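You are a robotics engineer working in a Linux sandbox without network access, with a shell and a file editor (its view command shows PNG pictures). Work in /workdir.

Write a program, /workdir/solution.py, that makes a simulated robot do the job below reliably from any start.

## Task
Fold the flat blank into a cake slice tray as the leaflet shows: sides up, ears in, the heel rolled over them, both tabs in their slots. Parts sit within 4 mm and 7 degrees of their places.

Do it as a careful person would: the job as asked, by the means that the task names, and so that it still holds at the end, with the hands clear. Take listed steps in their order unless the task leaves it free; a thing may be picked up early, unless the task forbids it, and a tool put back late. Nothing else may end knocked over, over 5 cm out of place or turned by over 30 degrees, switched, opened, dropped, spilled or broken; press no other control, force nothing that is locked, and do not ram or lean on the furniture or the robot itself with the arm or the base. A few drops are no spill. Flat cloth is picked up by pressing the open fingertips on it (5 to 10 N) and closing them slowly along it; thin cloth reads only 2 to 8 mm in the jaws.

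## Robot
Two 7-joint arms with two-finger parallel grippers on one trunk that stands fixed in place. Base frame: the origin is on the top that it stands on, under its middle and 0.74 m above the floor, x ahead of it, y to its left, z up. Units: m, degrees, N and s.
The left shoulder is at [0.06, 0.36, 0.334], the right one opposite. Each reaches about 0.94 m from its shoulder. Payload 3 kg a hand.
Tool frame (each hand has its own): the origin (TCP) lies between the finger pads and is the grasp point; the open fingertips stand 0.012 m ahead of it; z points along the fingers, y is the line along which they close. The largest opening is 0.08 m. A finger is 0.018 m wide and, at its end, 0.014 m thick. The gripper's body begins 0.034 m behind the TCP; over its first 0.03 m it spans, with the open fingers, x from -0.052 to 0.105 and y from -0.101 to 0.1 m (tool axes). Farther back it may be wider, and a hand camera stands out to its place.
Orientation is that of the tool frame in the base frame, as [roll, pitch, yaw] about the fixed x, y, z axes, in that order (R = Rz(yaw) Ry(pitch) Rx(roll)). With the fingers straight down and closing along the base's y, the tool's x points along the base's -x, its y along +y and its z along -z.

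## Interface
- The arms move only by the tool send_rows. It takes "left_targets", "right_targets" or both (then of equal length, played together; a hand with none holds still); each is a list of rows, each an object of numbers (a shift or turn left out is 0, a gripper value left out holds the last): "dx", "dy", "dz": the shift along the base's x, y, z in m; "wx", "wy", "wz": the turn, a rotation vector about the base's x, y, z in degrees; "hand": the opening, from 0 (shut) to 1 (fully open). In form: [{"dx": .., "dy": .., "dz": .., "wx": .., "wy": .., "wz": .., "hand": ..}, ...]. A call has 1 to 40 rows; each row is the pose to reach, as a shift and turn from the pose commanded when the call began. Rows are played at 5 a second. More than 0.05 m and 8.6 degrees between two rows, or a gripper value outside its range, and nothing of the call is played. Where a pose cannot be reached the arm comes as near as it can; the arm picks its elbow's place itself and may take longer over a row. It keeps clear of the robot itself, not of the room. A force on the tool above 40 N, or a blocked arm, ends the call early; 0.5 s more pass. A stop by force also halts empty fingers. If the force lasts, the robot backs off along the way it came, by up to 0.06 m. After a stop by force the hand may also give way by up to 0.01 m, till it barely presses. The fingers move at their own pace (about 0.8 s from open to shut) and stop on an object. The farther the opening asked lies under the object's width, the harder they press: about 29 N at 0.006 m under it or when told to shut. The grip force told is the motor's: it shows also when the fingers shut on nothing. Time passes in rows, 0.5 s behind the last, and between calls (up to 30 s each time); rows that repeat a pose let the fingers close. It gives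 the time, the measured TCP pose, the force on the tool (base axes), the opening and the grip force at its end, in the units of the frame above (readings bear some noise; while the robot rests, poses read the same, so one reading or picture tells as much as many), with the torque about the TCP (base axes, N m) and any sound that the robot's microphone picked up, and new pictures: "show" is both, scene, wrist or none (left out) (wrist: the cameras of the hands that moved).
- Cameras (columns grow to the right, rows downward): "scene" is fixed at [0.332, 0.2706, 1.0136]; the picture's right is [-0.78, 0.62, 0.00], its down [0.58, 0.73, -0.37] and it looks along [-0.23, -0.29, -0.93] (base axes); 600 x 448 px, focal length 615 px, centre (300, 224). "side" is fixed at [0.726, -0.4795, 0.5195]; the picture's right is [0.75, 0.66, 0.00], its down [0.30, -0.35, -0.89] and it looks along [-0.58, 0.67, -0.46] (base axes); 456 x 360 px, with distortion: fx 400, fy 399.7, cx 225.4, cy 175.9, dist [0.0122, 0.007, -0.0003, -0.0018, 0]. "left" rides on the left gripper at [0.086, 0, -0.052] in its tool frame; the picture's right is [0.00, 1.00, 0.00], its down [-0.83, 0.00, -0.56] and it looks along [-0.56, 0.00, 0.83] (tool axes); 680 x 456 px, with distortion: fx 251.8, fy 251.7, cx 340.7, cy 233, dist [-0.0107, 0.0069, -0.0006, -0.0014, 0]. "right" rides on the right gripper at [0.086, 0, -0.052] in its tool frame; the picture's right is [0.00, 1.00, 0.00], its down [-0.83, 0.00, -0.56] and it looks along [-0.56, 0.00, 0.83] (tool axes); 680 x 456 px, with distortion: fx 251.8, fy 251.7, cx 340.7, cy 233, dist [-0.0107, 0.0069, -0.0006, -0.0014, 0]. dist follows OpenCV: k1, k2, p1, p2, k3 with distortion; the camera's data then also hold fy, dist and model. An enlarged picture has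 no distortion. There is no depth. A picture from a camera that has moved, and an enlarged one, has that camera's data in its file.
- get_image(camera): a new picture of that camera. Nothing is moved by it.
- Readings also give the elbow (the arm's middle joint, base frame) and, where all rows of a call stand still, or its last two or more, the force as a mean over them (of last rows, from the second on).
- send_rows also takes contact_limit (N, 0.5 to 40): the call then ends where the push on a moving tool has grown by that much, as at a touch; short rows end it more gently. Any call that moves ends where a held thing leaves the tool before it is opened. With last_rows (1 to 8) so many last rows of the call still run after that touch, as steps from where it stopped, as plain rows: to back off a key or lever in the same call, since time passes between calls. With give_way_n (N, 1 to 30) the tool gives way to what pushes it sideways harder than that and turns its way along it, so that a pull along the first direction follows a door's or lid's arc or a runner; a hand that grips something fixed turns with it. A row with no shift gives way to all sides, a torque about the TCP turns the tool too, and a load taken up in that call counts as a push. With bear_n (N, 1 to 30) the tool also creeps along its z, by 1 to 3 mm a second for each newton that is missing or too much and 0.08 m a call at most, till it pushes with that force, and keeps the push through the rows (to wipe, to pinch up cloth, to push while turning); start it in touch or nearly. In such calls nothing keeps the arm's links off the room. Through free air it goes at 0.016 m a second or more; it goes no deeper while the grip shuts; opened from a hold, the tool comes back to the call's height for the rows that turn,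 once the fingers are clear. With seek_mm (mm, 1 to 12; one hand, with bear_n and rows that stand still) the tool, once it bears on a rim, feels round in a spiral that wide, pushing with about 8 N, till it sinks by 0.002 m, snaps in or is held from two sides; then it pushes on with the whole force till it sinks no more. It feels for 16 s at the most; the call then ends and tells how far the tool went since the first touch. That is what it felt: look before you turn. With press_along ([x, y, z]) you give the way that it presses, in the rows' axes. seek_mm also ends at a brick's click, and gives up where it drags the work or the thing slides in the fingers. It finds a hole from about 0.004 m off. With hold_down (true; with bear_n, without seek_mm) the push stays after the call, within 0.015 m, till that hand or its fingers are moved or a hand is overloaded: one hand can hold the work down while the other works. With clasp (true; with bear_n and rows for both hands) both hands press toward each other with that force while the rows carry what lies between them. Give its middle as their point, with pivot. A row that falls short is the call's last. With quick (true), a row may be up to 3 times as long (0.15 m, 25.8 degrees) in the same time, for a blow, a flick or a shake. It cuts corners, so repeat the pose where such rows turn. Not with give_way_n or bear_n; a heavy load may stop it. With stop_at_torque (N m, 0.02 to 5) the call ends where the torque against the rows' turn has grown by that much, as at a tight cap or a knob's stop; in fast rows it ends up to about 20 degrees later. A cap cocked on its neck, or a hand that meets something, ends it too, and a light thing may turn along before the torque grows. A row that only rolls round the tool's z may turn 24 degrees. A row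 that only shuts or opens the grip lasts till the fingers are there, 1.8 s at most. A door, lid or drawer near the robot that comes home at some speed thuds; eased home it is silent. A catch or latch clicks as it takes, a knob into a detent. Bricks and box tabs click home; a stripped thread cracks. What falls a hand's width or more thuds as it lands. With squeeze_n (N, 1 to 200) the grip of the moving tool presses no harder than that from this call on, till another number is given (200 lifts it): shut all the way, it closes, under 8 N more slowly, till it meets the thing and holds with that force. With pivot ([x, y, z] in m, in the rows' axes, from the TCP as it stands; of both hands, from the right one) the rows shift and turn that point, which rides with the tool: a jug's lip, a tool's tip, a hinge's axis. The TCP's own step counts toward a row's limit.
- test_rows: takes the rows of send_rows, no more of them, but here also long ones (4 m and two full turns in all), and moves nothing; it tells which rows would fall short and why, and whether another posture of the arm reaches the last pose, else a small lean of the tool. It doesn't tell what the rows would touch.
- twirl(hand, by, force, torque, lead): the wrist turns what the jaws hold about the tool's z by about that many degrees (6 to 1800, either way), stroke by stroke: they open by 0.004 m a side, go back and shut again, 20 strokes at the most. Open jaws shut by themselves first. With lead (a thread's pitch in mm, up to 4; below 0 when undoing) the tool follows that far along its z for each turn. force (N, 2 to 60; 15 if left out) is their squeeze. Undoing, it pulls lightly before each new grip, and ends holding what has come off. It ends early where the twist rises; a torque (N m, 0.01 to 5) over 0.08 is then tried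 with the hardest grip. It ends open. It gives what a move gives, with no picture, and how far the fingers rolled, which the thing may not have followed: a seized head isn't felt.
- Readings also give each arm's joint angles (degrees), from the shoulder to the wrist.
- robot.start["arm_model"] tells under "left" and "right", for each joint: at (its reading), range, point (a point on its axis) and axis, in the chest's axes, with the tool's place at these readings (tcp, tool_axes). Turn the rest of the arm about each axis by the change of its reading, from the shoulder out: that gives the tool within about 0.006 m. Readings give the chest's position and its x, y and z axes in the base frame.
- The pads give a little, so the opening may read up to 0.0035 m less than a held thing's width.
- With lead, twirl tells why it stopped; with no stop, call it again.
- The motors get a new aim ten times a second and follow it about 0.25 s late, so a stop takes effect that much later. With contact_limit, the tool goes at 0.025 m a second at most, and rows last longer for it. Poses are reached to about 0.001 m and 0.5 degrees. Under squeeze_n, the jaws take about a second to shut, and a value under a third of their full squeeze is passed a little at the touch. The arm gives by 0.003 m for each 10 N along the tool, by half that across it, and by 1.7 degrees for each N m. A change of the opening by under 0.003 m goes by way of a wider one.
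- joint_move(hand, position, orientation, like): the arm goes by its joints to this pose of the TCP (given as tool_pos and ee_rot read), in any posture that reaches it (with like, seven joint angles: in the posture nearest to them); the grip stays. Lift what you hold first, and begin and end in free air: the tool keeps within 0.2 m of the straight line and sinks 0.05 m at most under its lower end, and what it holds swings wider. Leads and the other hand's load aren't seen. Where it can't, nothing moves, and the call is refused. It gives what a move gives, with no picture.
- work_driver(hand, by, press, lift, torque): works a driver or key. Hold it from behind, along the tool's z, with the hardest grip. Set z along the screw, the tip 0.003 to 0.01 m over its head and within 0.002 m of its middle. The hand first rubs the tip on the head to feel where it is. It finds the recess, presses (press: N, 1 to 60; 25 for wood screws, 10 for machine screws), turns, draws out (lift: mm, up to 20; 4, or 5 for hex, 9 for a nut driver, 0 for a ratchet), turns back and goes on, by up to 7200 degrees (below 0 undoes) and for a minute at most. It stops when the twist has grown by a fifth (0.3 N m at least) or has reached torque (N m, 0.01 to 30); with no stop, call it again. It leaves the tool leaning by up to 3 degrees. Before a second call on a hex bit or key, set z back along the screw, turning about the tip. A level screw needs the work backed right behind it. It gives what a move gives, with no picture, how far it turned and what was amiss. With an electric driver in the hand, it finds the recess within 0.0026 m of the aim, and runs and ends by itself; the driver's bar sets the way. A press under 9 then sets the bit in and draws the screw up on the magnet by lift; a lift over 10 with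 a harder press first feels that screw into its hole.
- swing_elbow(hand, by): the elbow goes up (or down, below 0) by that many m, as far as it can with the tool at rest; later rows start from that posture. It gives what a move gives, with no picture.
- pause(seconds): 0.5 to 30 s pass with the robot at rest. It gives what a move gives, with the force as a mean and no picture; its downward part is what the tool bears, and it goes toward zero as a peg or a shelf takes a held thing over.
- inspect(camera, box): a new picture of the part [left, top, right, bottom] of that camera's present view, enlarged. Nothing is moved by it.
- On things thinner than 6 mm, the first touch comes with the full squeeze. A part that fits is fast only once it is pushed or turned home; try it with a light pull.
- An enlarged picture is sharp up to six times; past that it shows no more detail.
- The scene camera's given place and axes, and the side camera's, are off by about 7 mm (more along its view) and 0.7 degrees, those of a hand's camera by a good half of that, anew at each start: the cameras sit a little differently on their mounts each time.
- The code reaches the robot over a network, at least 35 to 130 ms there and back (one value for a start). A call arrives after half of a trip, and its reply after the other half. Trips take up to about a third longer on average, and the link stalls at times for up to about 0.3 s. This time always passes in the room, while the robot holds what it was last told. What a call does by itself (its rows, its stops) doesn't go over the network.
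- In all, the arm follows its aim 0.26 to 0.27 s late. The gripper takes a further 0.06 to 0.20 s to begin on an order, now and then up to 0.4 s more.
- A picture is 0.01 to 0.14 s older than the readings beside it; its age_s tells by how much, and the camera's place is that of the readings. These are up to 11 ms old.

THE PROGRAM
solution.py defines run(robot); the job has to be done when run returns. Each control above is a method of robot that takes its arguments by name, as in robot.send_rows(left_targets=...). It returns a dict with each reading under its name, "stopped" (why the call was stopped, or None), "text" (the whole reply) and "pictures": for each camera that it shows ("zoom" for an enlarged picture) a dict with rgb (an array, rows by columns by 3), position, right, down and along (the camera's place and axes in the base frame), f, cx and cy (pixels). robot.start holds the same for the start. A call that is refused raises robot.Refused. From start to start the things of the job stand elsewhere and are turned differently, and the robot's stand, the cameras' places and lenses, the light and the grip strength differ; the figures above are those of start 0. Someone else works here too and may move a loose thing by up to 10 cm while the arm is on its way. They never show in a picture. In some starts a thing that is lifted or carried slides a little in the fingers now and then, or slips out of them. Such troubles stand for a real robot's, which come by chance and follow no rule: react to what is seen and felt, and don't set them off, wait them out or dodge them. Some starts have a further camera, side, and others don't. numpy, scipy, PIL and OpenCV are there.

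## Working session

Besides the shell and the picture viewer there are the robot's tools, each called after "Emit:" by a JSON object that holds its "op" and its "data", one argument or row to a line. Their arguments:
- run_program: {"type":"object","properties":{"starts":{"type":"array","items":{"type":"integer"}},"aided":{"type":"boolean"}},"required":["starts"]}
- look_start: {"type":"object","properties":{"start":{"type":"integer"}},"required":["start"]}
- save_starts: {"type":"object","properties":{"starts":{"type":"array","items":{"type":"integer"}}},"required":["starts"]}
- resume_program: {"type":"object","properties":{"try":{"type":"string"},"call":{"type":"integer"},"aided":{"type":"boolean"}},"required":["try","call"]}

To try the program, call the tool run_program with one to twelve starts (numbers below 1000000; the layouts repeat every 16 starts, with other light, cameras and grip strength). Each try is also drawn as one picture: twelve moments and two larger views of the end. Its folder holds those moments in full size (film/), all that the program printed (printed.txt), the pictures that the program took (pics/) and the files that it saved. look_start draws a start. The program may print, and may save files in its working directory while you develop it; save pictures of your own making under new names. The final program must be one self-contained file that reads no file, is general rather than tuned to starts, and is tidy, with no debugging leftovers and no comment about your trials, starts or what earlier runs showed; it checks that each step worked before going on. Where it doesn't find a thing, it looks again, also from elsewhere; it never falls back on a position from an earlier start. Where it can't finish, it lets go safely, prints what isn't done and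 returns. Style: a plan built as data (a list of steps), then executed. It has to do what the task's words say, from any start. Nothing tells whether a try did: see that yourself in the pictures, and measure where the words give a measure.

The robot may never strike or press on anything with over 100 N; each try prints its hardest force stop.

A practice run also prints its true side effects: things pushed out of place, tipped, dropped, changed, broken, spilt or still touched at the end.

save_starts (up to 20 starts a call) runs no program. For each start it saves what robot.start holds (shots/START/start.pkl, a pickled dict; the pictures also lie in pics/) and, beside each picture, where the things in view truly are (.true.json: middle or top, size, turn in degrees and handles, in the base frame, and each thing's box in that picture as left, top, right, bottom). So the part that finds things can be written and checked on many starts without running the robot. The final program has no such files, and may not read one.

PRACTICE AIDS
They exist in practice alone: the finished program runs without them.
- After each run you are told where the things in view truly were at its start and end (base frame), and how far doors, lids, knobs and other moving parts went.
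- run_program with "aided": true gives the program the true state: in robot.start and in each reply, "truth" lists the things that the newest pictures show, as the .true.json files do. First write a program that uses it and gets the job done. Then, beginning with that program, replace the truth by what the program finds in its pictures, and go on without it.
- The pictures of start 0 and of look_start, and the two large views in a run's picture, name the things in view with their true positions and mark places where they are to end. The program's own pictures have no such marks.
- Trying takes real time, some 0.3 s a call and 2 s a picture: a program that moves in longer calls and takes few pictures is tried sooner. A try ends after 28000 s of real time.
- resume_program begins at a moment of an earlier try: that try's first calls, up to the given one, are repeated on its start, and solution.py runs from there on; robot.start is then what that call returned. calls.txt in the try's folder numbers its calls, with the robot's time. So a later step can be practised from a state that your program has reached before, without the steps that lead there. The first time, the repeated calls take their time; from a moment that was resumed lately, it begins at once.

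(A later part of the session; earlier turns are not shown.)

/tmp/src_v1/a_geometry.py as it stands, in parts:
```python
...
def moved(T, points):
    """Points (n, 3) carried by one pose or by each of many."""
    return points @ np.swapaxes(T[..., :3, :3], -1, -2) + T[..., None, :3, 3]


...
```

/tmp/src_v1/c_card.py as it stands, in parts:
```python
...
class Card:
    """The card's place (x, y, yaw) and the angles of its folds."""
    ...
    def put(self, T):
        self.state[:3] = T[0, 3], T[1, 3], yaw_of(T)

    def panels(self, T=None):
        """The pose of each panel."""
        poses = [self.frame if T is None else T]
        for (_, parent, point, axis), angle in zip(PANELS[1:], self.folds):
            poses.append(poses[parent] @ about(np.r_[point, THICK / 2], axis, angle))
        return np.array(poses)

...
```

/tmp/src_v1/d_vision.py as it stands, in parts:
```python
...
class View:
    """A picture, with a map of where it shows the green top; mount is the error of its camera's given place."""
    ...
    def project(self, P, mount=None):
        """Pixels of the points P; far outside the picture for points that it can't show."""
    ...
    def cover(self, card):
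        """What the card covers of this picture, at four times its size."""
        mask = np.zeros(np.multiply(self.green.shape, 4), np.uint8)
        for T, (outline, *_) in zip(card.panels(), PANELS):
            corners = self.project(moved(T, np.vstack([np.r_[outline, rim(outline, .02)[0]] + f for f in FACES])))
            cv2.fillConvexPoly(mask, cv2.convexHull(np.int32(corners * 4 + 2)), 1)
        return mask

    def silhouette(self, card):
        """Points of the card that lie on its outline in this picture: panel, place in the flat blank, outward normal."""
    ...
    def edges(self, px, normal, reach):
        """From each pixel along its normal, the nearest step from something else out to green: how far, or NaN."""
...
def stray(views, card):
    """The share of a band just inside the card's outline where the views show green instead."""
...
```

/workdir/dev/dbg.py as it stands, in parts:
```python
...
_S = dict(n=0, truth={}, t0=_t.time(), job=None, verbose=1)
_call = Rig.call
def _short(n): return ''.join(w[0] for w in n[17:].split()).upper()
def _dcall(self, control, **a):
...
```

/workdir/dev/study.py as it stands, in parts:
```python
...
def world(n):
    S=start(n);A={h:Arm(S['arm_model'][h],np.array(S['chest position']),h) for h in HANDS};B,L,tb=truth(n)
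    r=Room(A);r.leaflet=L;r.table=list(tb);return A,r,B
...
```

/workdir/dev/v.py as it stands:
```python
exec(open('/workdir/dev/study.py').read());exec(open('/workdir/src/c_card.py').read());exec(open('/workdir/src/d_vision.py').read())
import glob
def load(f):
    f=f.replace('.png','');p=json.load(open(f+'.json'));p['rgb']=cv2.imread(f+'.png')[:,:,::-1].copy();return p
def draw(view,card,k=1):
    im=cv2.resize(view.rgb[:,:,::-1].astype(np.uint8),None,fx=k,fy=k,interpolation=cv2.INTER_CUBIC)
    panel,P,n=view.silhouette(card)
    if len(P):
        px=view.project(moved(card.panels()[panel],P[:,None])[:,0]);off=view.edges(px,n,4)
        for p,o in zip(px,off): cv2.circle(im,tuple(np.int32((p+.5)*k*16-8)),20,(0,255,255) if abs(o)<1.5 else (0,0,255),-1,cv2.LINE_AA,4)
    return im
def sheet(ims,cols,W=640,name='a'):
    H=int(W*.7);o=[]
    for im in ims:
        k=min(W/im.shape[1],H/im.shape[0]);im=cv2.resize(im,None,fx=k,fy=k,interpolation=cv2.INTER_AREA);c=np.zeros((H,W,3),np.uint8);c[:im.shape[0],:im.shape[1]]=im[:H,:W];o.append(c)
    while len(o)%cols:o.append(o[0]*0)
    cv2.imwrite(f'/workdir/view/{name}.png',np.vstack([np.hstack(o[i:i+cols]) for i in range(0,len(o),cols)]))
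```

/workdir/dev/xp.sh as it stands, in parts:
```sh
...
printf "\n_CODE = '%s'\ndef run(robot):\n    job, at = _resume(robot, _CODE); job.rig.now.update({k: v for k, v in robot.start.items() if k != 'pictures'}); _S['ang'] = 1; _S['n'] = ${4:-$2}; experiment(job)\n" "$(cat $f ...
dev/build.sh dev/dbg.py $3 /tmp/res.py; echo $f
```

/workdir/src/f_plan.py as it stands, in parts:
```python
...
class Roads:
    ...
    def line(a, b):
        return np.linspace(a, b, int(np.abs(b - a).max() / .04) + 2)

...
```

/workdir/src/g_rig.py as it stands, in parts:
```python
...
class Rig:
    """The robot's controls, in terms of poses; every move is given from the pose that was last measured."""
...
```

```bash
cd /workdir; python3 - <<'E'
p='dev/dbg.py'; s=open(p).read()
s=s.replace("_call = Rig.call\n","""_print = print
def print(*a):
    with open('log.txt', 'a') as f: _print(*a, file=f)
    if not str(a[0]).startswith(('[', '  ', '==')): _print(f"[{_S['n']}]", *a)
_call = Rig.call
""")
open(p,'w').write(s)
E
ls runs/056_start0 runs/056_start0/pics | head -60; grep -v "^  \[" runs/056_start3/printed.txt | cut -c1-220 | head -50
```

```text
runs/056_start0:
calls.txt
film
film.png
pics
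printed.txt
solution.py
state_000.txt
state_003.txt
state_029.txt

runs/056_start0/pics:
000_left.json
000_left.png
000_right.json
000_right.png
000_scene.json
000_scene.png
000_side.json
000_side.png
002_scene.json
002_scene.png
003_side.json
003_side.png
010_left.json
010_left.png
012_left.json
012_left.png
016_left.json
016_left.png
021_right.json
021_right.png
024_right.json
024_right.png
026_right.json
026_right.png
027_scene.json
027_scene.png
028_side.json
028_side.png
029_scene.json
029_scene.png
030_side.json
030_side.png
031_scene.json
031_scene.png
032_side.json
032_side.png
033_left.json
033_left.png
034_right.json
034_right.png
041_left.json
041_left.png
044_left.json
044_left.png
048_left.json
048_left.png
052_right.json
052_right.png
== [0] find the blank and the leaflet t 3
[3] leaflet [0.419 0.002] 1 score 0.98
[3] find_card [  0.258  -0.072 158.667] score 0.98
[3] find_card [  0.258  -0.072 158.667] score 0.98
== [3] measure the blank and the cameras t 11
[5] find_card [  0.256  -0.07  158.667] score 0.65
[23] fit 0.2517 -0.0644 158.1 moved [ 6.159 -3.75 ] -0.6 folds [0 0 0 0 0 0 0] agree 6.76 [ 0 960 1512 964 928 804 68 1524] stray 0.00 doubt 0.1 0.1 0.2 | err -0.4 -0.5 0.1 true [0 0 0 0 0 0 0]
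   mounts {'scene': [-2.55, -1.17, 0.68, 0.21, -0.41, 0.26], 'right': [2.51, 2.63, 5.2, -0.11, 0.26, 0.24], 'left': [1.68, -2.1, 4.36, 0.57, 0.05, -0.18], 'side': [0.09, -0.14, -0.28, -0.02, 0.04, 0.18]}
[23] fit 0.2517 -0.0644 158.0 moved [-0.007 -0.003] -0.0 folds [0 0 0 0 0 0 0] agree 5.25 [ 0 832 1408 616 792 664 48 892] stray 0.00 doubt 0.1 0.1 0.0 | err -0.4 -0.5 0.0 true [0 0 0 0 0 0 0]
[23] leaflet [0.413 0.013] 1 score 0.94
== [23] fold the left side up t 58
[23] setup L of 1: None t 58
[23] setup L of 30133: ease 20 merit 13 [ 0.299 -0.243] 130 tip left 90 way 1 [[76, 19, 7, 133, -4, 28, 19], [9, 21, 25, 146, 146, -17, -155]] t 111
[23] leg left u -0.004 f 0 steps 13 to [ 0.299 -0.243] 130 q [46, 15, 17, 138, 4, 35, 38]
[28] fit 0.2510 -0.0648 158.4 moved [0.522 0.652] 0.4 folds [0 0 0 0 0 0 0] agree 0.54 [ 0 12 24 104 104 108 8 184] stray 0.00 doubt 0.3 0.2 0.2 | err 0.1 0.7 0.4 true [0 0 0 0 0 0 0]
[37] fit 0.3000 -0.2409 129.8 moved [ 0.099 -1.257] -0.1 folds [0 0 0 0 0 0 0] agree 0.55 [ 0 16 24 104 112 108 8 180] stray 0.00 doubt 0.3 0.3 0.2 | err 0.1 1.2 -0.2 true [0 0 0 0 0 0 0]
[37] setup L of 1: ease 20 merit 13 [ 0.3   -0.241] 130 tip left -90 way 7 [[57, 20, 24, 133, -17, 29, 27], [9, 21, 25, 146, 146, -17, 25]] t 165
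[45] fit 0.3002 -0.2410 130.3 moved [-0.176 -0.104] 0.5 folds [0 0 0 0 0 0 0] agree 1.19 [ 0 424 76 176 124 188 4 200] stray 0.00 doubt 0.2 0.2 0.1 | err -0.0 1.8 0.3 true [0 0 0 0 0 0 0]
[53] fit 0.3002 -0.2400 129.7 moved [ 0.725 -0.639] -0.6 folds [0 0 0 0 0 0 0] agree 0.82 [ 0 52 224 124 64 140 8 208] stray 0.01 doubt 0.2 0.1 0.1 | err 0.0 -0.5 -0.3 true [0 0 0 0 0 0 0]
[69] fit 0.3003 -0.2397 129.3 moved [ 0.126 -0.267] -0.4 folds [20 0 0 0 0 0 0] agree 0.79 [ 0 96 128 84 112 172 8 188] stray 0.01 doubt 0.2 0.1 0.1 | err 0.0 0.0 0.3 true [23 0 0 0 0 0 0]
[76] fit 0.3006 -0.2399 129.3 moved [-0.326 -0.109] 0.1 folds [56 0 0 0 0 0 0] agree 1.10 [ 0 148 232 88 188 196 8 240] stray 0.01 doubt 0.2 0.1 0.1 | err -0.3 -0.0 0.3 true [58 0 0 0 0 0 0]
== [76] fold the right side up t 248
[76] setup R of 1: ease 20 merit 14 [ 0.301 -0.24 ] 129 tip left -90 way 9 [[36, 12, 27, 147, -13, 24, 41], [2, 18, 30, 153, 138, -14, 33]] t 248
[82] fit 0.3011 -0.2401 129.3 moved [-0.493 -0.25 ] -0.0 folds [55 0 0 0 0 0 0] agree 1.20 [ 0 132 312 148 120 200 4 284] stray 0.01 doubt 0.2 0.1 0.1 | err -0.8 -0.3 0.3 true [58 0 0 0 0 0 0]
[89] fit 0.3011 -0.2397 129.5 moved [ 0.363 -0.269] 0.2 folds [55 0 0 0 0 0 0] agree 0.85 [ 0 184 232 24 60 168 4 180] stray 0.04 doubt 0.2 0.2 0.1 | err -0.4 -0.3 0.5 true [58 0 0 0 0 0 0]
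[101] fit 0.3005 -0.2395 129.4 moved [0.473 0.356] -0.0 folds [56 23 0 0 0 0 0] agree 0.53 [ 0 36 140 68 24 88 0 176] stray 0.01 doubt 0.2 0.2 0.1 | err 0.2 -1.4 -0.6 true [58 22 0 0 0 0 0]
[108] fit 0.3000 -0.2398 129.9 moved [0.129 0.566] 0.4 folds [55 56 0 0 0 0 0] agree 1.02 [ 0 192 144 156 72 180 8 272] stray 0.02 doubt 0.2 0.2 0.1 | err 0.3 -0.1 -0.1 true [58 57 0 0 0 0 0]
== [108] turn the left ear in t 322
[108] setup ears of 1: None t 322
[108] setup ears of 30133: ease 11 merit 8 [0.305 0.01 ] 100 tip left 90 way 0 [[83, 12, -55, 152, -154, -23, 104], [2, 7, 46, 155, -14, 20, 51]] t 348
[108] leg left u 0.165 f 0 steps 16 to [ 0.305 -0.01 ] 100 q [12, 31, 58, 136, -47, 36, 56]
[111] fit 0.2997 -0.2396 129.9 moved [0.368 0.165] 0.0 folds [56 57 0 0 0 0 0] agree 0.56 [ 0 216 240 0 0 0 0 108] stray 0.00 doubt 0.6 0.6 0.2 | err 0.7 0.0 -0.1 true [58 57 0 0 0 0 0]
[115] setup ears of 1: ease 15 merit 5 [ 0.306 -0.011] 100 tip left 90 way 0 [[-11, 19, 36, 162, -77, 11, 20], [138, 29, -79, 154, 58, 34, -2]] t 382
[122] fit 0.3046 -0.0098 99.3 moved [1.078 0.713] -0.6 folds [90 90 0 0 0 0 0] agree 0.38 [ 0 28 28 72 48 80 4 120] stray 0.00 doubt 0.2 0.4 0.1 | err -0.7 -1.3 0.3 true [91 90 0 0 0 0 0]
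[127] fit 0.3049 -0.0104 99.2 moved [-0.634 -0.189] -0.1 folds [91 90 0 0 0 0 0] agree 0.47 [ 0 100 28 80 60 80 4 116] stray 0.00 doubt 0.2 0.3 0.1 | err -0.2 -0.9 0.2 true [91 90 0 0 0 0 0]
[133] fit 0.3161 -0.0112 103.5 moved [ -2.55 -10.939] 4.3 folds [91 90 90 0 0 0 0] agree 0.06 [ 0 20 8 0 0 0 0 28] stray 0.38 doubt 2.3 0.9 0.9 | err -0.1 10.1 -9.5 true [92 90 2 5 0 0 0]
[133] find_card [  0.341  -0.004 112.667] score 0.32
turn the left ear in: the card is not where it was
[138] leaflet [0.419 0.007] 3 score 0.70
[140] fit 0.2964 -0.0223 97.5 moved [-10.413 10.325] -1.7 folds [61 55 90 0 0 0 0] agree 0.16 [ 0 68 80 4 0 0 0 4] stray 0.40 doubt 1.3 0.7 0.4 | err 2.6 19.4 -13.5 true [58 57 2 1 1 0 0]
[140] find_card [  0.332  -0.009 110.   ] score 0.20
[147] find_card [  0.333  -0.015 111.333] score 0.24
[149] fit 0.3098 -0.0243 104.3 moved [-14.501 -2.559] 5.0 folds [67 69 90 0 0 0 0] agree 0.15 [ 0 32 84 0 0 0 0 32] stray 0.27 doubt 1.9 0.8 0.5 | err -2.3 17.8 -6.7 true [58 57 2 1 1 0 0]
[149] find_card [  0.332  -0.013 110.667] score 0.31
[153] find_card [  0.33   -0.013 110.667] score 0.29
[155] fit 0.3075 -0.0103 100.8 moved [-0.302 -2.607] 1.6 folds [66 52 90 0 0 0 0] agree 0.19 [ 0 16 72 0 0 104 0 0] stray 0.34 doubt 0.6 1.3 0.7 | err 10.8 9.6 -10.2 true [58 57 2 1 1 0 0]
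[155] find_card [  0.332  -0.009 110.667] score 0.30
[158] find_card [  0.33   -0.013 110.667] score 0.29
[160] fit 0.3083 -0.0069 101.2 moved [ 2.857 -3.909] 1.9 folds [74 61 93 0 0 0 0] agree 0.11 [ 0 20 48 4 32 0 0 4] stray 0.24 doubt 1.5 2.0 0.3 | err 13.8 8.2 -9.8 true [58 57 2 1 1 0 0]
[160] find_card [  0.335  -0.014 109.333] score 0.32
```

```bash
cd /workdir; python3 dev/m.py 056_start0 3 600 2:11
```

```text
/workdir/runs/056_start0 ['010_left.png', '012_left.png', '016_left.png', '021_right.png', '024_right.png', '026_right.png', '027_scene.png', '028_side.png', '029_scene.png']
```

View /workdir/view/a.png

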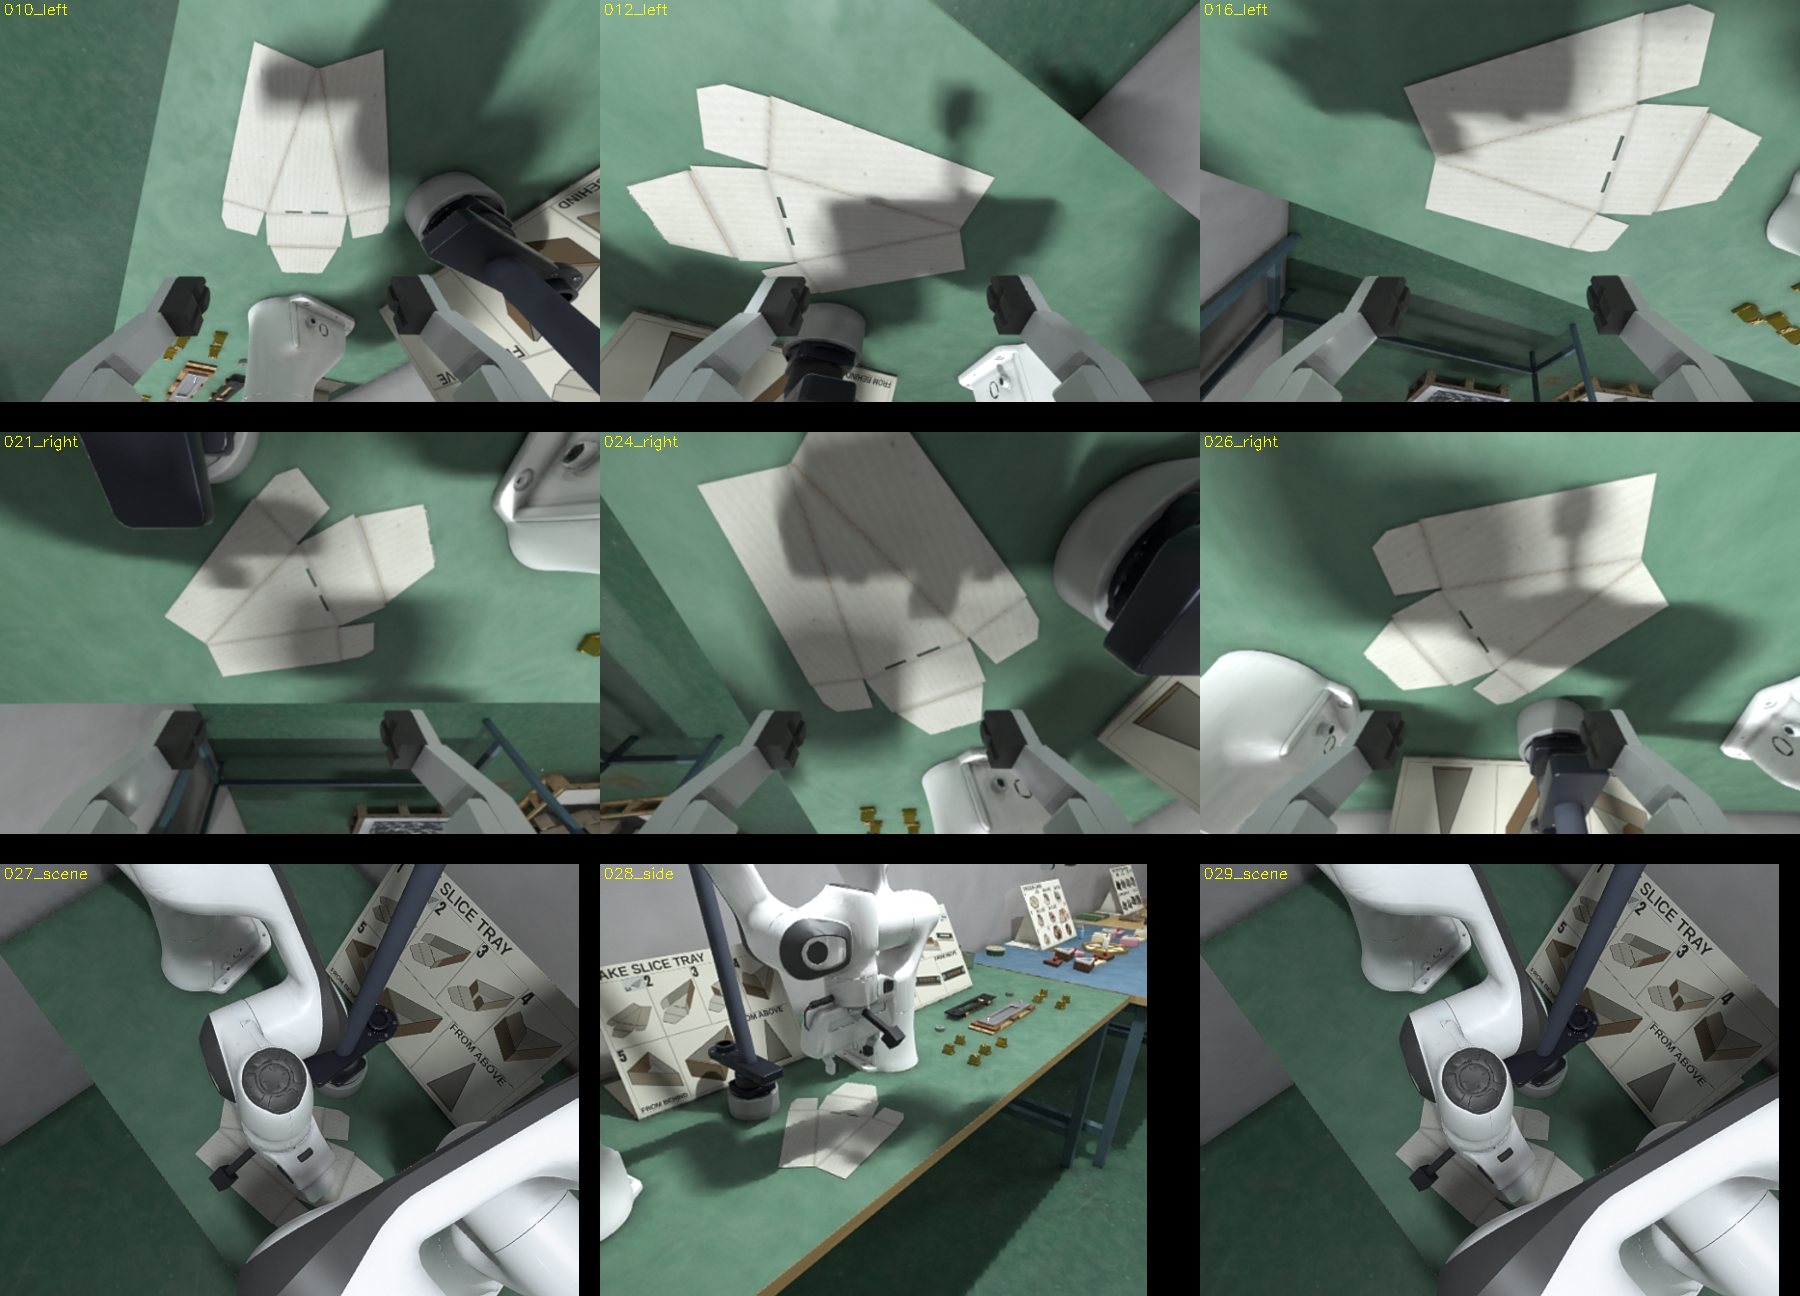

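```bash
cd /workdir; cat > /tmp/s.py <<'E'
exec(open('/workdir/dev/v.py').read())
def show(f,state,mount):
    v=View(load(f),np.array(mount)/[1000,1000,1000,1,1,1]);c=Card(state[:3],state[3:] if len(state)>3 else (0,)*7)
    im=v.rgb[:,:,::-1].astype(np.uint8).copy()
    depth=cv2.distanceTransform(v.cover(c)[2::4,2::4].copy(),cv2.DIST_L2,3);band=(depth>3.5)&(depth<7)
    im[band&(v.green>.85)]=(0,0,255);print(f,stray([v],c))
    return [im,cv2.cvtColor(np.uint8(v.green*255),cv2.COLOR_GRAY2BGR)]
ims=show('runs/056_start0/pics/012_left',[.153,.1052,297.1],[-0.06,1.38,4.37,0.01,0.48,-0.13])
fs=sorted(glob.glob('runs/056_start1/pics/*.png'))
print(fs[-4:])
for f in fs[-2:]: ims+=show(f,[.2563,-.2437,129.6],[0,0,4,0,0,0])
sheet(ims,2,680)
E
python3 /tmp/s.py
```

```text
runs/056_start0/pics/012_left 0.0
['runs/056_start1/pics/067_left.png', 'runs/056_start1/pics/068_right.png', 'runs/056_start1/pics/070_right.png', 'runs/056_start1/pics/071_left.png']
runs/056_start1/pics/070_right.png 0.5546287209682695
runs/056_start1/pics/071_left.png 0.4574829931972789
```

View /workdir/view/a.png

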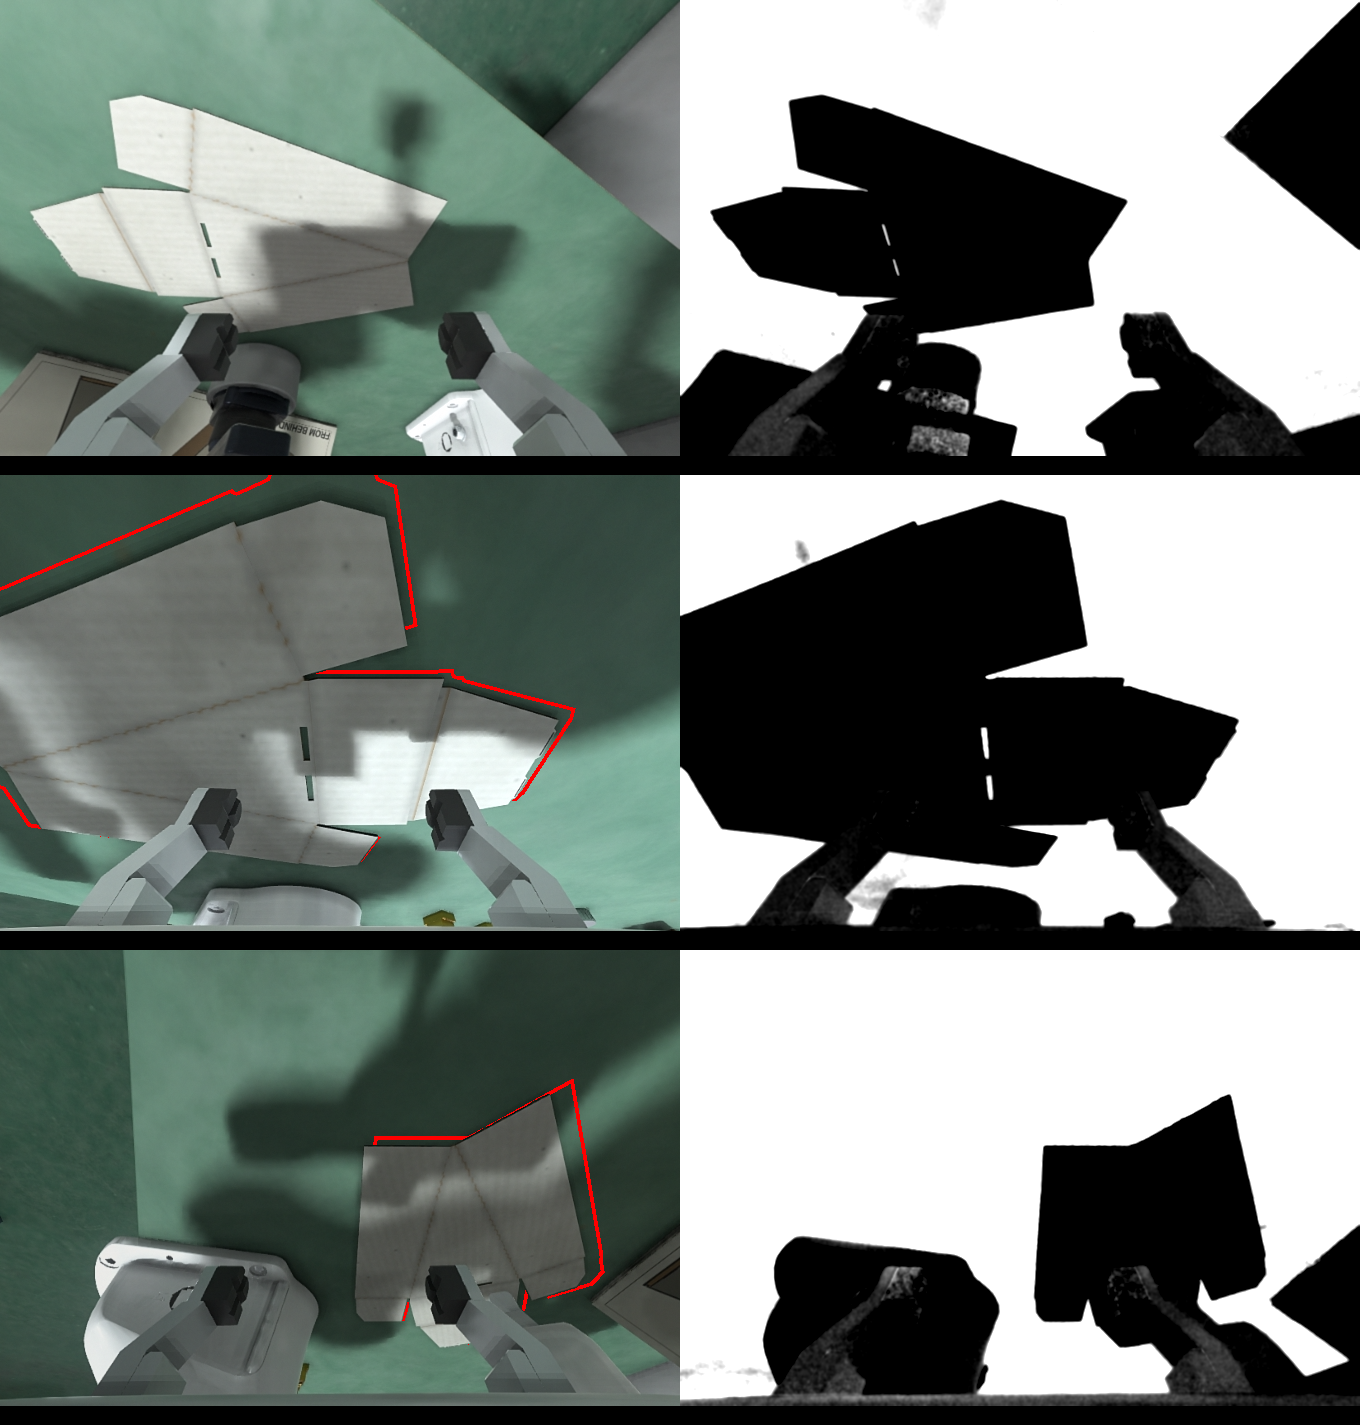

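```bash
cd /workdir; cat >> dev/v.py <<'E'
import pickle,base64
def state(run,n=None):
    fs=sorted(glob.glob(f'/workdir/runs/{run}*/state_*.txt'))
    f=fs[-1] if n is None else [x for x in fs if int(x[-7:-4])==n][0]
    return pickle.loads(base64.b64decode(open(f).read()))
def pic(run,name,mounts):
    f=glob.glob(f'/workdir/runs/{run}*/pics/{name}*.png')[0];return View(load(f),mounts[f.split('_')[-1][:-4]])
def strayim(v,c):
    im=draw(v,c);depth=cv2.distanceTransform(v.cover(c)[2::4,2::4].copy(),cv2.DIST_L2,3);band=(depth>3.5)&(depth<7)
    im[band&(v.green>.85)]=(255,0,255);return im
E
cat > /tmp/s.py <<'E'
exec(open('/workdir/dev/v.py').read())
st=state('056_start0');ims=[]
c=Card([.153,.1052,297.1])
for n in ('010','012','016','021','024','026'):
    v=pic('056_start0',n,st['mounts']);print(n,stray([v],c))
    if stray([v],c)>.02: ims.append(strayim(v,c))
st=state('056_start1');c=Card([.2563,-.2437,129.6])
for n in ('070','071'):
    v=pic('056_start1',n,st['mounts']);print(n,stray([v],c));ims.append(strayim(v,c))
sheet(ims,2,800)
E
python3 /tmp/s.py; head -20 runs/056_start0/calls.txt | cut -c1-150
```

```text
010 0.0
012 0.0
016 0.0
021 0.0
024 0.06817656574994223
026 0.0
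070 0.1712724935732648
071 0.0
1 3.5 s send_rows
2 3.6 s get_image
3 3.7 s get_image
4 9.0 s joint_move
5 10.1 s joint_move
6 12.6 s joint_move
7 15.1 s joint_move
8 15.3 s get_image
9 18.9 s joint_move
10 19.0 s get_image
11 22.5 s joint_move
12 25.5 s joint_move
13 25.6 s get_image
14 29.3 s joint_move
15 31.4 s joint_move
16 33.4 s joint_move
17 33.5 s get_image
18 36.8 s joint_move
19 37.0 s get_image
20 40.4 s joint_move
```

View /workdir/view/a.png

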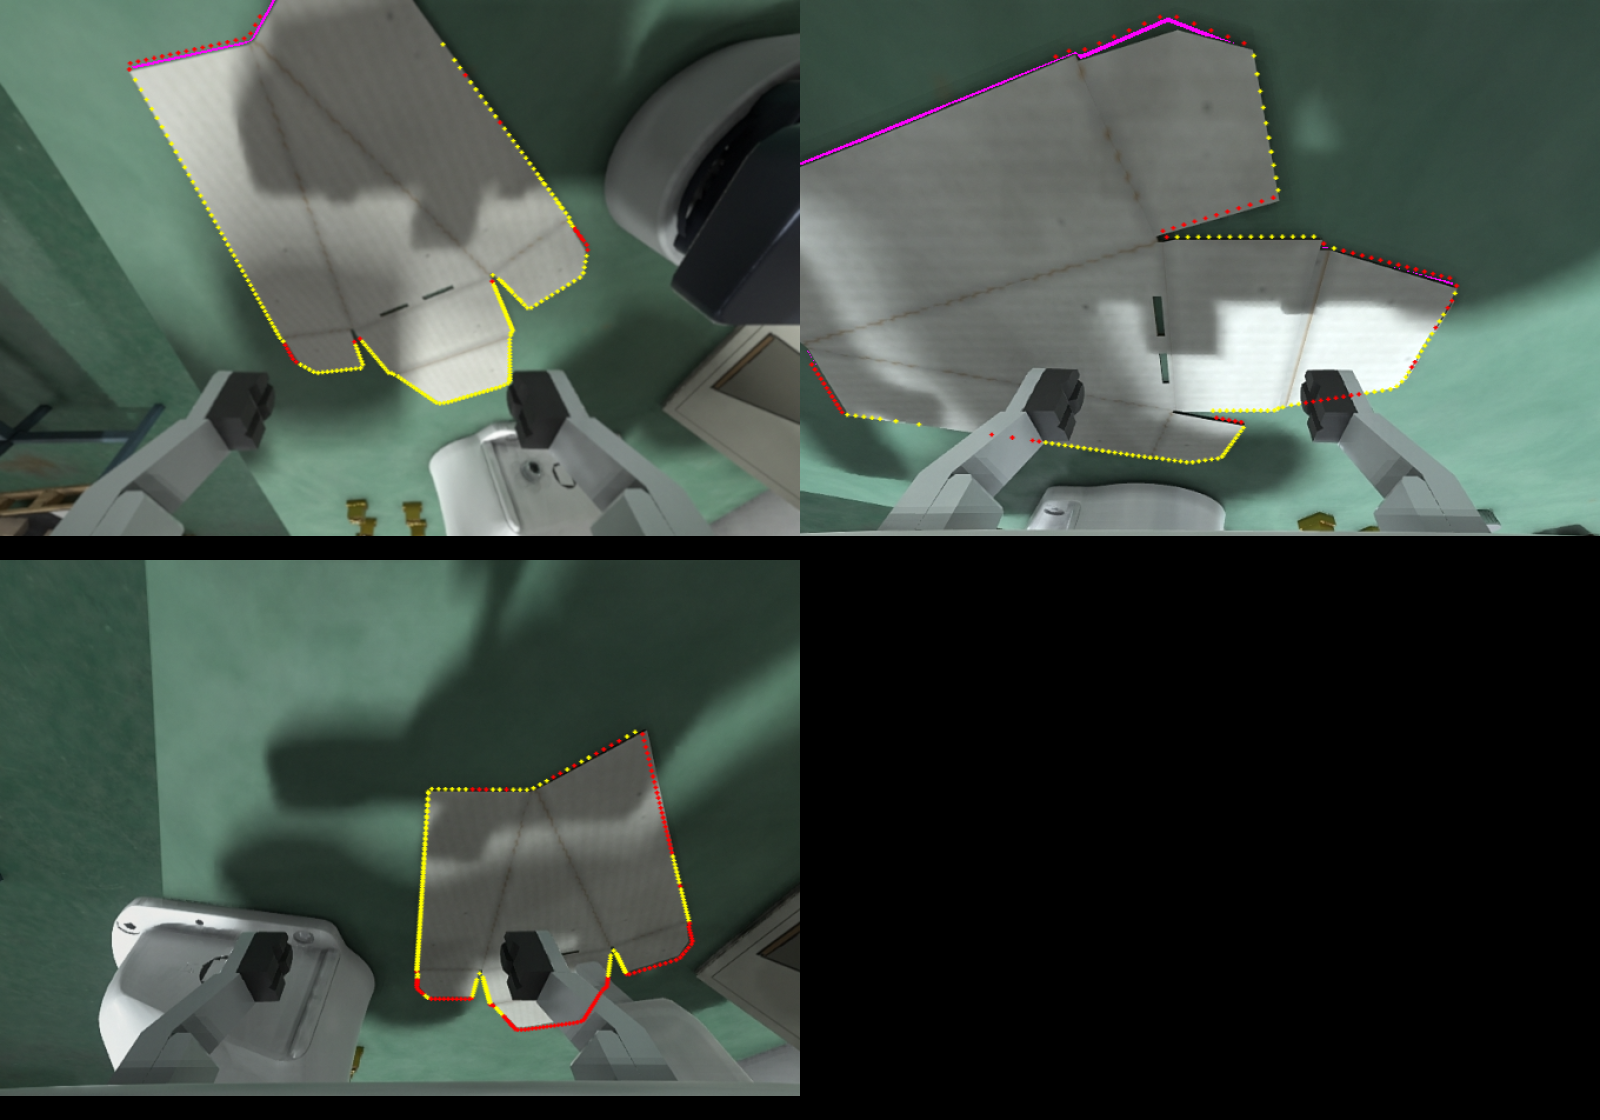

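```bash
cd /workdir; grep -h "mounts" runs/04[3-9]*/printed.txt runs/056*/printed.txt | cut -c1-260; cat runs/056_start0/pics/024_right.json | tr -d ' \n'; echo; cat runs/056_start1/pics/070_right.json | tr -d ' \n'; echo
cat > /tmp/s.py <<'E'
exec(open('/workdir/dev/v.py').read())
from scipy.optimize import least_squares
def truth(run):
    n=int(run.split('start')[1]);return world(n)[2]
def study(run,names,card,free):
    st=state(run);views=[pic(run,n,{k:m.copy() for k,m in st['mounts'].items()}) for n in names]
    p0=dict(views[0].picture);x=np.r_[views[0].mount*[1000,1000,1000,1,1,1],np.zeros(6)]
    def setx(x):
        for v in views:
            v.mount=x[:6]/[1000,1000,1000,1,1,1];e=x[6:]*free
            v.picture.update(f=p0['f']+e[0],fy=p0['fy']+e[0]+e[1],cx=p0['cx']+e[2],cy=p0['cy']+e[3],dist=np.array(p0['dist'])+[e[4]*.01,e[5]*.01,0,0,0])
    for reach in (12,8,4,3):
        setx(x);M=[]
        for v in views:
            panel,P,n=v.silhouette(card);W=moved(card.panels()[panel],P[:,None])[:,0];px=v.project(W);off=v.edges(px,n,reach);ok=~np.isnan(off);M.append((v,W[ok],n[ok],(px+off[:,None]*n)[ok]))
        def res(x):
            setx(x);return np.r_[np.concatenate([((v.project(W)-aim)*n).sum(1) for v,W,n,aim in M]),x*.01]
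        r=least_squares(res,x,loss='cauchy',f_scale=reach/3);x=r.x
    print(run,free,x.round(2),'rms',np.sqrt(np.mean(r.fun**2)).round(2),'n',len(r.fun))
for run,names in (('056_start0',('021','024','026')),('056_start0',('010','012','016'))):
    c=Card([0,0,0]);c.put(truth(run))
    for free in ([0]*6,[1,0,0,0,0,0],[1,0,1,1,0,0],[1]*6): study(run,names,c,np.array(free))
E
python3 /tmp/s.py
```

```text
   mounts {'scene': [-0.93, -3.23, 2.3, 0.56, -0.24, 0.15], 'right': [1.79, -5.78, 1.04, 0.26, 0.08, 0.08], 'left': [3.45, -4.22, -0.78, 0.45, -0.07, -0.57], 'side': [2.51, 1.61, -0.64, -0.13, 0.24, 0.13]}
   mounts {'scene': [0.73, -0.06, 2.62, 0.03, 0.07, 0.32], 'right': [3.72, -0.26, 4.12, 0.19, -0.09, 0.15], 'left': [0.19, 1.21, 4.52, -0.01, 0.48, -0.22], 'side': [2.1, 2.08, 2.25, -0.21, 0.05, -0.53]}
   mounts {'scene': [0.25, 0.07, 2.48, 0.05, 0.08, 0.25], 'right': [2.92, -0.73, 4.25, 0.14, 0.03, 0.08], 'left': [-0.06, 1.38, 4.37, 0.01, 0.48, -0.13], 'side': [0.87, 3.05, 1.15, -0.18, 0.12, -0.55]}
   mounts {'scene': [2.72, -2.19, 0.78, 0.4, 0.47, -0.09], 'right': [3.68, -2.15, -3.59, 0.33, -0.24, -0.34], 'left': [3.43, -1.99, -12.07, 0.86, -0.08, -0.23], 'side': [-0.82, 1.22, -2.89, 0.29, -0.06, -0.2]}
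   mounts {'scene': [-2.55, -1.17, 0.68, 0.21, -0.41, 0.26], 'right': [2.51, 2.63, 5.2, -0.11, 0.26, 0.24], 'left': [1.68, -2.1, 4.36, 0.57, 0.05, -0.18], 'side': [0.09, -0.14, -0.28, -0.02, 0.04, 0.18]}
   mounts {'scene': [-1.74, 0.14, 0.15, -0.03, -0.3, 0.01], 'right': [-6.03, 1.44, 4.17, 0.09, 0.07, -0.37], 'left': [0.09, -1.07, -2.38, 0.17, -0.51, -0.24], 'side': [1.63, -1.96, 2.49, 0.11, 0.24, -0.25]}
{"position":[0.1689,-0.0383,0.1745],"right":[-1.0,0.0007,0.0021],"down":[0.0017,0.8284,0.5601],"along":[-0.0013,0.5601,-0.8284],"f":251.8,"cx":340.7,"cy":233.0,"fy":251.7,"dist":[-0.0107,0.0069,-0.0006,-0.0014,0],"model":"radial","age_s":0.091}
{"position":[0.3427,-0.1865,0.0995],"right":[0.6339,-0.7733,0.0103],"down":[-0.6441,-0.5205,0.5607],"along":[-0.4283,-0.3621,-0.8279],"f":251.8,"cx":340.7,"cy":233.0,"fy":251.7,"dist":[-0.0107,0.0069,-0.0006,-0.0014,0],"model":"radial","age_s":0.046}Traceback (most recent call last):
  File "/tmp/s.py", line 21, in <module>
    c=Card([0,0,0]);c.put(truth(run))
                          ~~~~~^^^^^
  File "/tmp/s.py", line 4, in truth
    n=int(run.split('start')[1]);return world(n)[2]
                                        ~~~~~^^^
  File "<string>", line 16, in world
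  File "/tmp/s.py", line 4, in truth
    n=int(run.split('start')[1]);return world(n)[2]
          ^^^^^^^^^
AttributeError: 'int' object has no attribute 'split'
```

```bash
cd /workdir; sed -i 's/def truth(run)/def tru(run)/; s/c.put(truth(run))/c.put(tru(run))/' /tmp/s.py; cat >> /tmp/s.py <<'E'
for run in ('056_start1',):
    fs=[os.path.basename(f)[:3] for f in sorted(glob.glob(f'runs/{run}/pics/*.png')) if ('left' in f or 'right' in f) and '000' not in f][:6]
    c=Card([0,0,0]);c.put(tru(run))
    for names in fs[:3],fs[3:]:
        for free in ([0]*6,[1,0,0,0,0,0],[1,0,1,1,0,0],[1]*6): study(run,names,c,np.array(free))
E
python3 /tmp/s.py; cat dev/study.py | head -30
```

```text
056_start0 [0 0 0 0 0 0] [ 2.79 -0.8   3.42  0.07  0.01  0.54  0.    0.    0.    0.    0.    0.  ] rms 1.12 n 911
056_start0 [1 0 0 0 0 0] [ 3.72 -1.42 -0.1  -0.11 -0.19  0.55  4.29  0.    0.    0.    0.    0.  ] rms 1.07 n 904
056_start0 [1 0 1 1 0 0] [ 3.06 -1.38 -0.57 -0.29 -0.17  0.57  4.69  0.   -0.63  0.95  0.    0.  ] rms 1.08 n 916
056_start0 [1 1 1 1 1 1] [  1.65  -3.8    2.95  -1.94   0.2    0.42   7.12   0.44   0.14   6.01 -10.01   4.48] rms 0.93 n 861
056_start0 [0 0 0 0 0 0] [0.74 1.66 4.62 0.06 0.29 0.09 0.   0.   0.   0.   0.   0.  ] rms 0.98 n 941
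056_start0 [1 0 0 0 0 0] [ 0.7   1.8   5.17  0.1   0.3   0.08 -0.68  0.    0.    0.    0.    0.  ] rms 0.99 n 937
056_start0 [1 0 1 1 0 0] [ 0.63  1.79  4.13 -0.17  0.36  0.09  0.31 -0.    0.27  1.27  0.    0.  ] rms 0.96 n 937
056_start0 [1 1 1 1 1 1] [-0.01  2.59  6.66 -0.27  0.31  0.17 -0.32 -1.94 -0.72  2.64 -0.99 -0.05] rms 0.91 n 943
056_start1 [0 0 0 0 0 0] [  1.33  -3.79 -12.16   0.55   0.34  -0.48   0.     0.     0.     0.     0.     0.  ] rms 1.09 n 948
056_start1 [1 0 0 0 0 0] [  1.3   -3.65 -12.7    0.56   0.35  -0.47   0.66   0.     0.     0.     0.     0.  ] rms 1.11 n 952
056_start1 [1 0 1 1 0 0] [  2.01  -3.12 -15.15   0.13   0.63  -0.47   2.88   0.     2.14   2.43   0.     0.  ] rms 1.13 n 965
056_start1 [1 1 1 1 1 1] [  0.7   -6.58 -11.08  -0.44   1.48  -0.31   1.06   2.2    5.16   1.63  -4.4    0.98] rms 1.06 n 985
056_start1 [0 0 0 0 0 0] [ 3.49 -1.69 -3.83  0.45 -0.13 -0.73  0.    0.    0.    0.    0.    0.  ] rms 1.13 n 842
056_start1 [1 0 0 0 0 0] [ 2.9   0.13  3.22  0.88 -0.06 -0.64 -7.77  0.    0.    0.    0.    0.  ] rms 1.09 n 845
056_start1 [1 0 1 1 0 0] [ 3.62 -0.38  1.74  0.65  0.09 -0.7  -6.56  0.    1.42  0.6   0.    0.  ] rms 1.0 n 827
056_start1 [1 1 1 1 1 1] [ 2.68  0.86  5.47  0.79 -0.05 -0.62 -8.63 -1.37 -0.07  1.11 -0.92 -0.32] rms 1.02 n 858
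import os
os.environ['OMP_NUM_THREADS']=os.environ['OPENBLAS_NUM_THREADS']='1'
exec(open('/workdir/src/a_geometry.py').read());exec(open('/workdir/src/b_arm.py').read())
import pickle,time,json,sys
np.set_printoptions(precision=3,suppress=True,linewidth=200)
def start(n): return pickle.load(open(f'/workdir/shots/{n}/start.pkl','rb'))
BEHIND={0:(-.11,-.03,174,.36),8:(-.07,0.01,180,.41),10:(-.10,.05,176,.355),15:(-.065,.04,179,.36)}
REAR={2:-.155,5:-.105,14:-.12,9:-.08}
def truth(n):
    th=json.load(open(f'/workdir/shots/{n}/pics/000_scene.true.json'))['things']
    t=th[0];B=flat(*t['centre'][:2],t['yaw']+90)@pose([-.0875,0,0])
    if n in BEHIND: x,y,a,e=BEHIND[n];return B,flat(x,y,a),(-.3,e)
    t=[t for t in th if t['name']=='leaflet'][0]
    return B,flat(*t['centre'][:2],t['yaw']+90)@pose([-.0965,0,0]),(REAR.get(n,-.055),.55)
def world(n):
    S=start(n);A={h:Arm(S['arm_model'][h],np.array(S['chest position']),h) for h in HANDS};B,L,tb=truth(n)
    r=Room(A);r.leaflet=L;r.table=list(tb);return A,r,B
TIP=.0122;HA=17.3
def hand(u,v,z,facing,roll=0):
    """facing: bearing of the camera side"""
    R=rot(Z,facing)@rot(X,180+roll);return pose(np.array([u,v,z])-R[:,2]*TIP,R)
def tracks(room,h,G,keys,need=.004,lim=3):
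    arm=room.arms[h];T=G[:,None]@np.array(keys)[None]
    ok=np.flatnonzero(room.clear(placed(T,HAND)).min(1)>need)
    if not len(ok): return np.zeros(0,int),np.zeros((0,len(keys),7)),np.zeros(0)
    own,q=arm.postures(T[ok,0]);own=ok[own];Q=np.zeros((len(q),0,7));score=np.full(len(q),1.)
    for k in range(len(keys)):
        p,there=arm.solve(q,T[own,k]);m=arm.margin(p);good=there&(m>lim)&(np.abs(p-q).max(1)<1.2)
        own,q,Q,score,m=own[good],p[good],Q[good],score[good],m[good]
        c=room.clear(arm.spheres(q),h) if len(q) else np.zeros(0);good=c>need
```

```bash
cd /workdir; cat > /tmp/s.py <<'E'
exec(open('/workdir/dev/v.py').read())
from scipy.optimize import least_squares
K=np.array([1000,1000,1000,1,1,1])
def study(run,n,card):
    st=state(run);v=pic(run,n,{k:m.copy() for k,m in st['mounts'].items()});x=v.mount*K
    for reach in (14,8,4,3):
        v.mount=x/K
        panel,P,nn=v.silhouette(card);W=moved(card.panels()[panel],P[:,None])[:,0];px=v.project(W);off=v.edges(px,nn,reach);ok=~np.isnan(off);W,nn,aim=W[ok],nn[ok],(px+off[:,None]*nn)[ok]
        def res(x):
            v.mount=x/K;return np.r_[((v.project(W)-aim)*nn).sum(1),x*.01]
        r=least_squares(res,x,loss='cauchy',f_scale=reach/3);x=r.x
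    print(run,n,x.round(2),'rms',np.sqrt(np.mean(r.fun**2)).round(2),'n',len(r.fun),'cam z',v.camera[2,3])
    im=cv2.resize(v.rgb[:,:,::-1].astype(np.uint8),None,fx=1.5,fy=1.5);px=v.project(W)
    for p,n_,e in zip(px,nn,r.fun): cv2.line(im,tuple(np.int32(p*1.5)),tuple(np.int32((p-n_*e*12)*1.5)),(0,0,255) if e>0 else (255,0,0),1)
    return im
ims=[]
for run in ('056_start0','056_start1'):
    fs=[os.path.basename(f)[:3] for f in sorted(glob.glob(f'runs/{run}/pics/*.png')) if ('left' in f or 'right' in f) and '000' not in f][:6]
    c=Card([0,0,0]);c.put(world(int(run[9:]))[2])
    ims+=[study(run,n,c) for n in fs]
ims.append(study('056_start1','070',Card([.2560,-.2436,129])))
sheet([ims[i] for i in (3,4,10,12)],2,960)
E
python3 /tmp/s.py
```

```text
056_start0 010 [  2.78 -10.21   6.58  -1.93  -0.01   0.29] rms 0.55 n 358 cam z 0.2544
056_start0 012 [ 2.49  3.57  4.99  0.41 -0.07  0.32] rms 0.78 n 257 cam z 0.1743
056_start0 016 [-3.08  3.15  6.73  0.63  1.05  0.37] rms 0.81 n 337 cam z 0.2041
056_start0 021 [ 6.53  1.95  4.18  0.63 -0.35 -0.15] rms 0.83 n 362 cam z 0.2542
056_start0 024 [-1.68 -5.56  3.61 -0.73  0.71  0.49] rms 0.89 n 275 cam z 0.1745
056_start0 026 [ 8.81  1.71  3.45  0.75 -1.26 -0.14] rms 0.88 n 328 cam z 0.204
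056_start1 008 [  5.85 -13.48 -10.99  -1.1   -0.43  -0.48] rms 0.58 n 368 cam z 0.2509
056_start1 010 [ -1.22  -1.19 -12.84   1.14   1.02  -0.23] rms 1.01 n 297 cam z 0.1714
056_start1 013 [  1.84  -5.91 -12.45   0.34   0.2   -0.41] rms 0.95 n 312 cam z 0.2015
056_start1 023 [-2.02  1.06 -5.36  1.01  0.69 -0.38] rms 0.64 n 309 cam z 0.2538
056_start1 026 [ 3.64  0.31 -3.63  0.66 -0.19 -1.05] rms 0.92 n 225 cam z 0.1743
056_start1 030 [10.74 -5.78 -1.96 -0.21 -1.4  -0.98] rms 0.74 n 356 cam z 0.2046
056_start1 070 [ 3.98 -2.75 -5.21  0.41 -0.59  0.14] rms 1.04 n 172 cam z 0.0995
```

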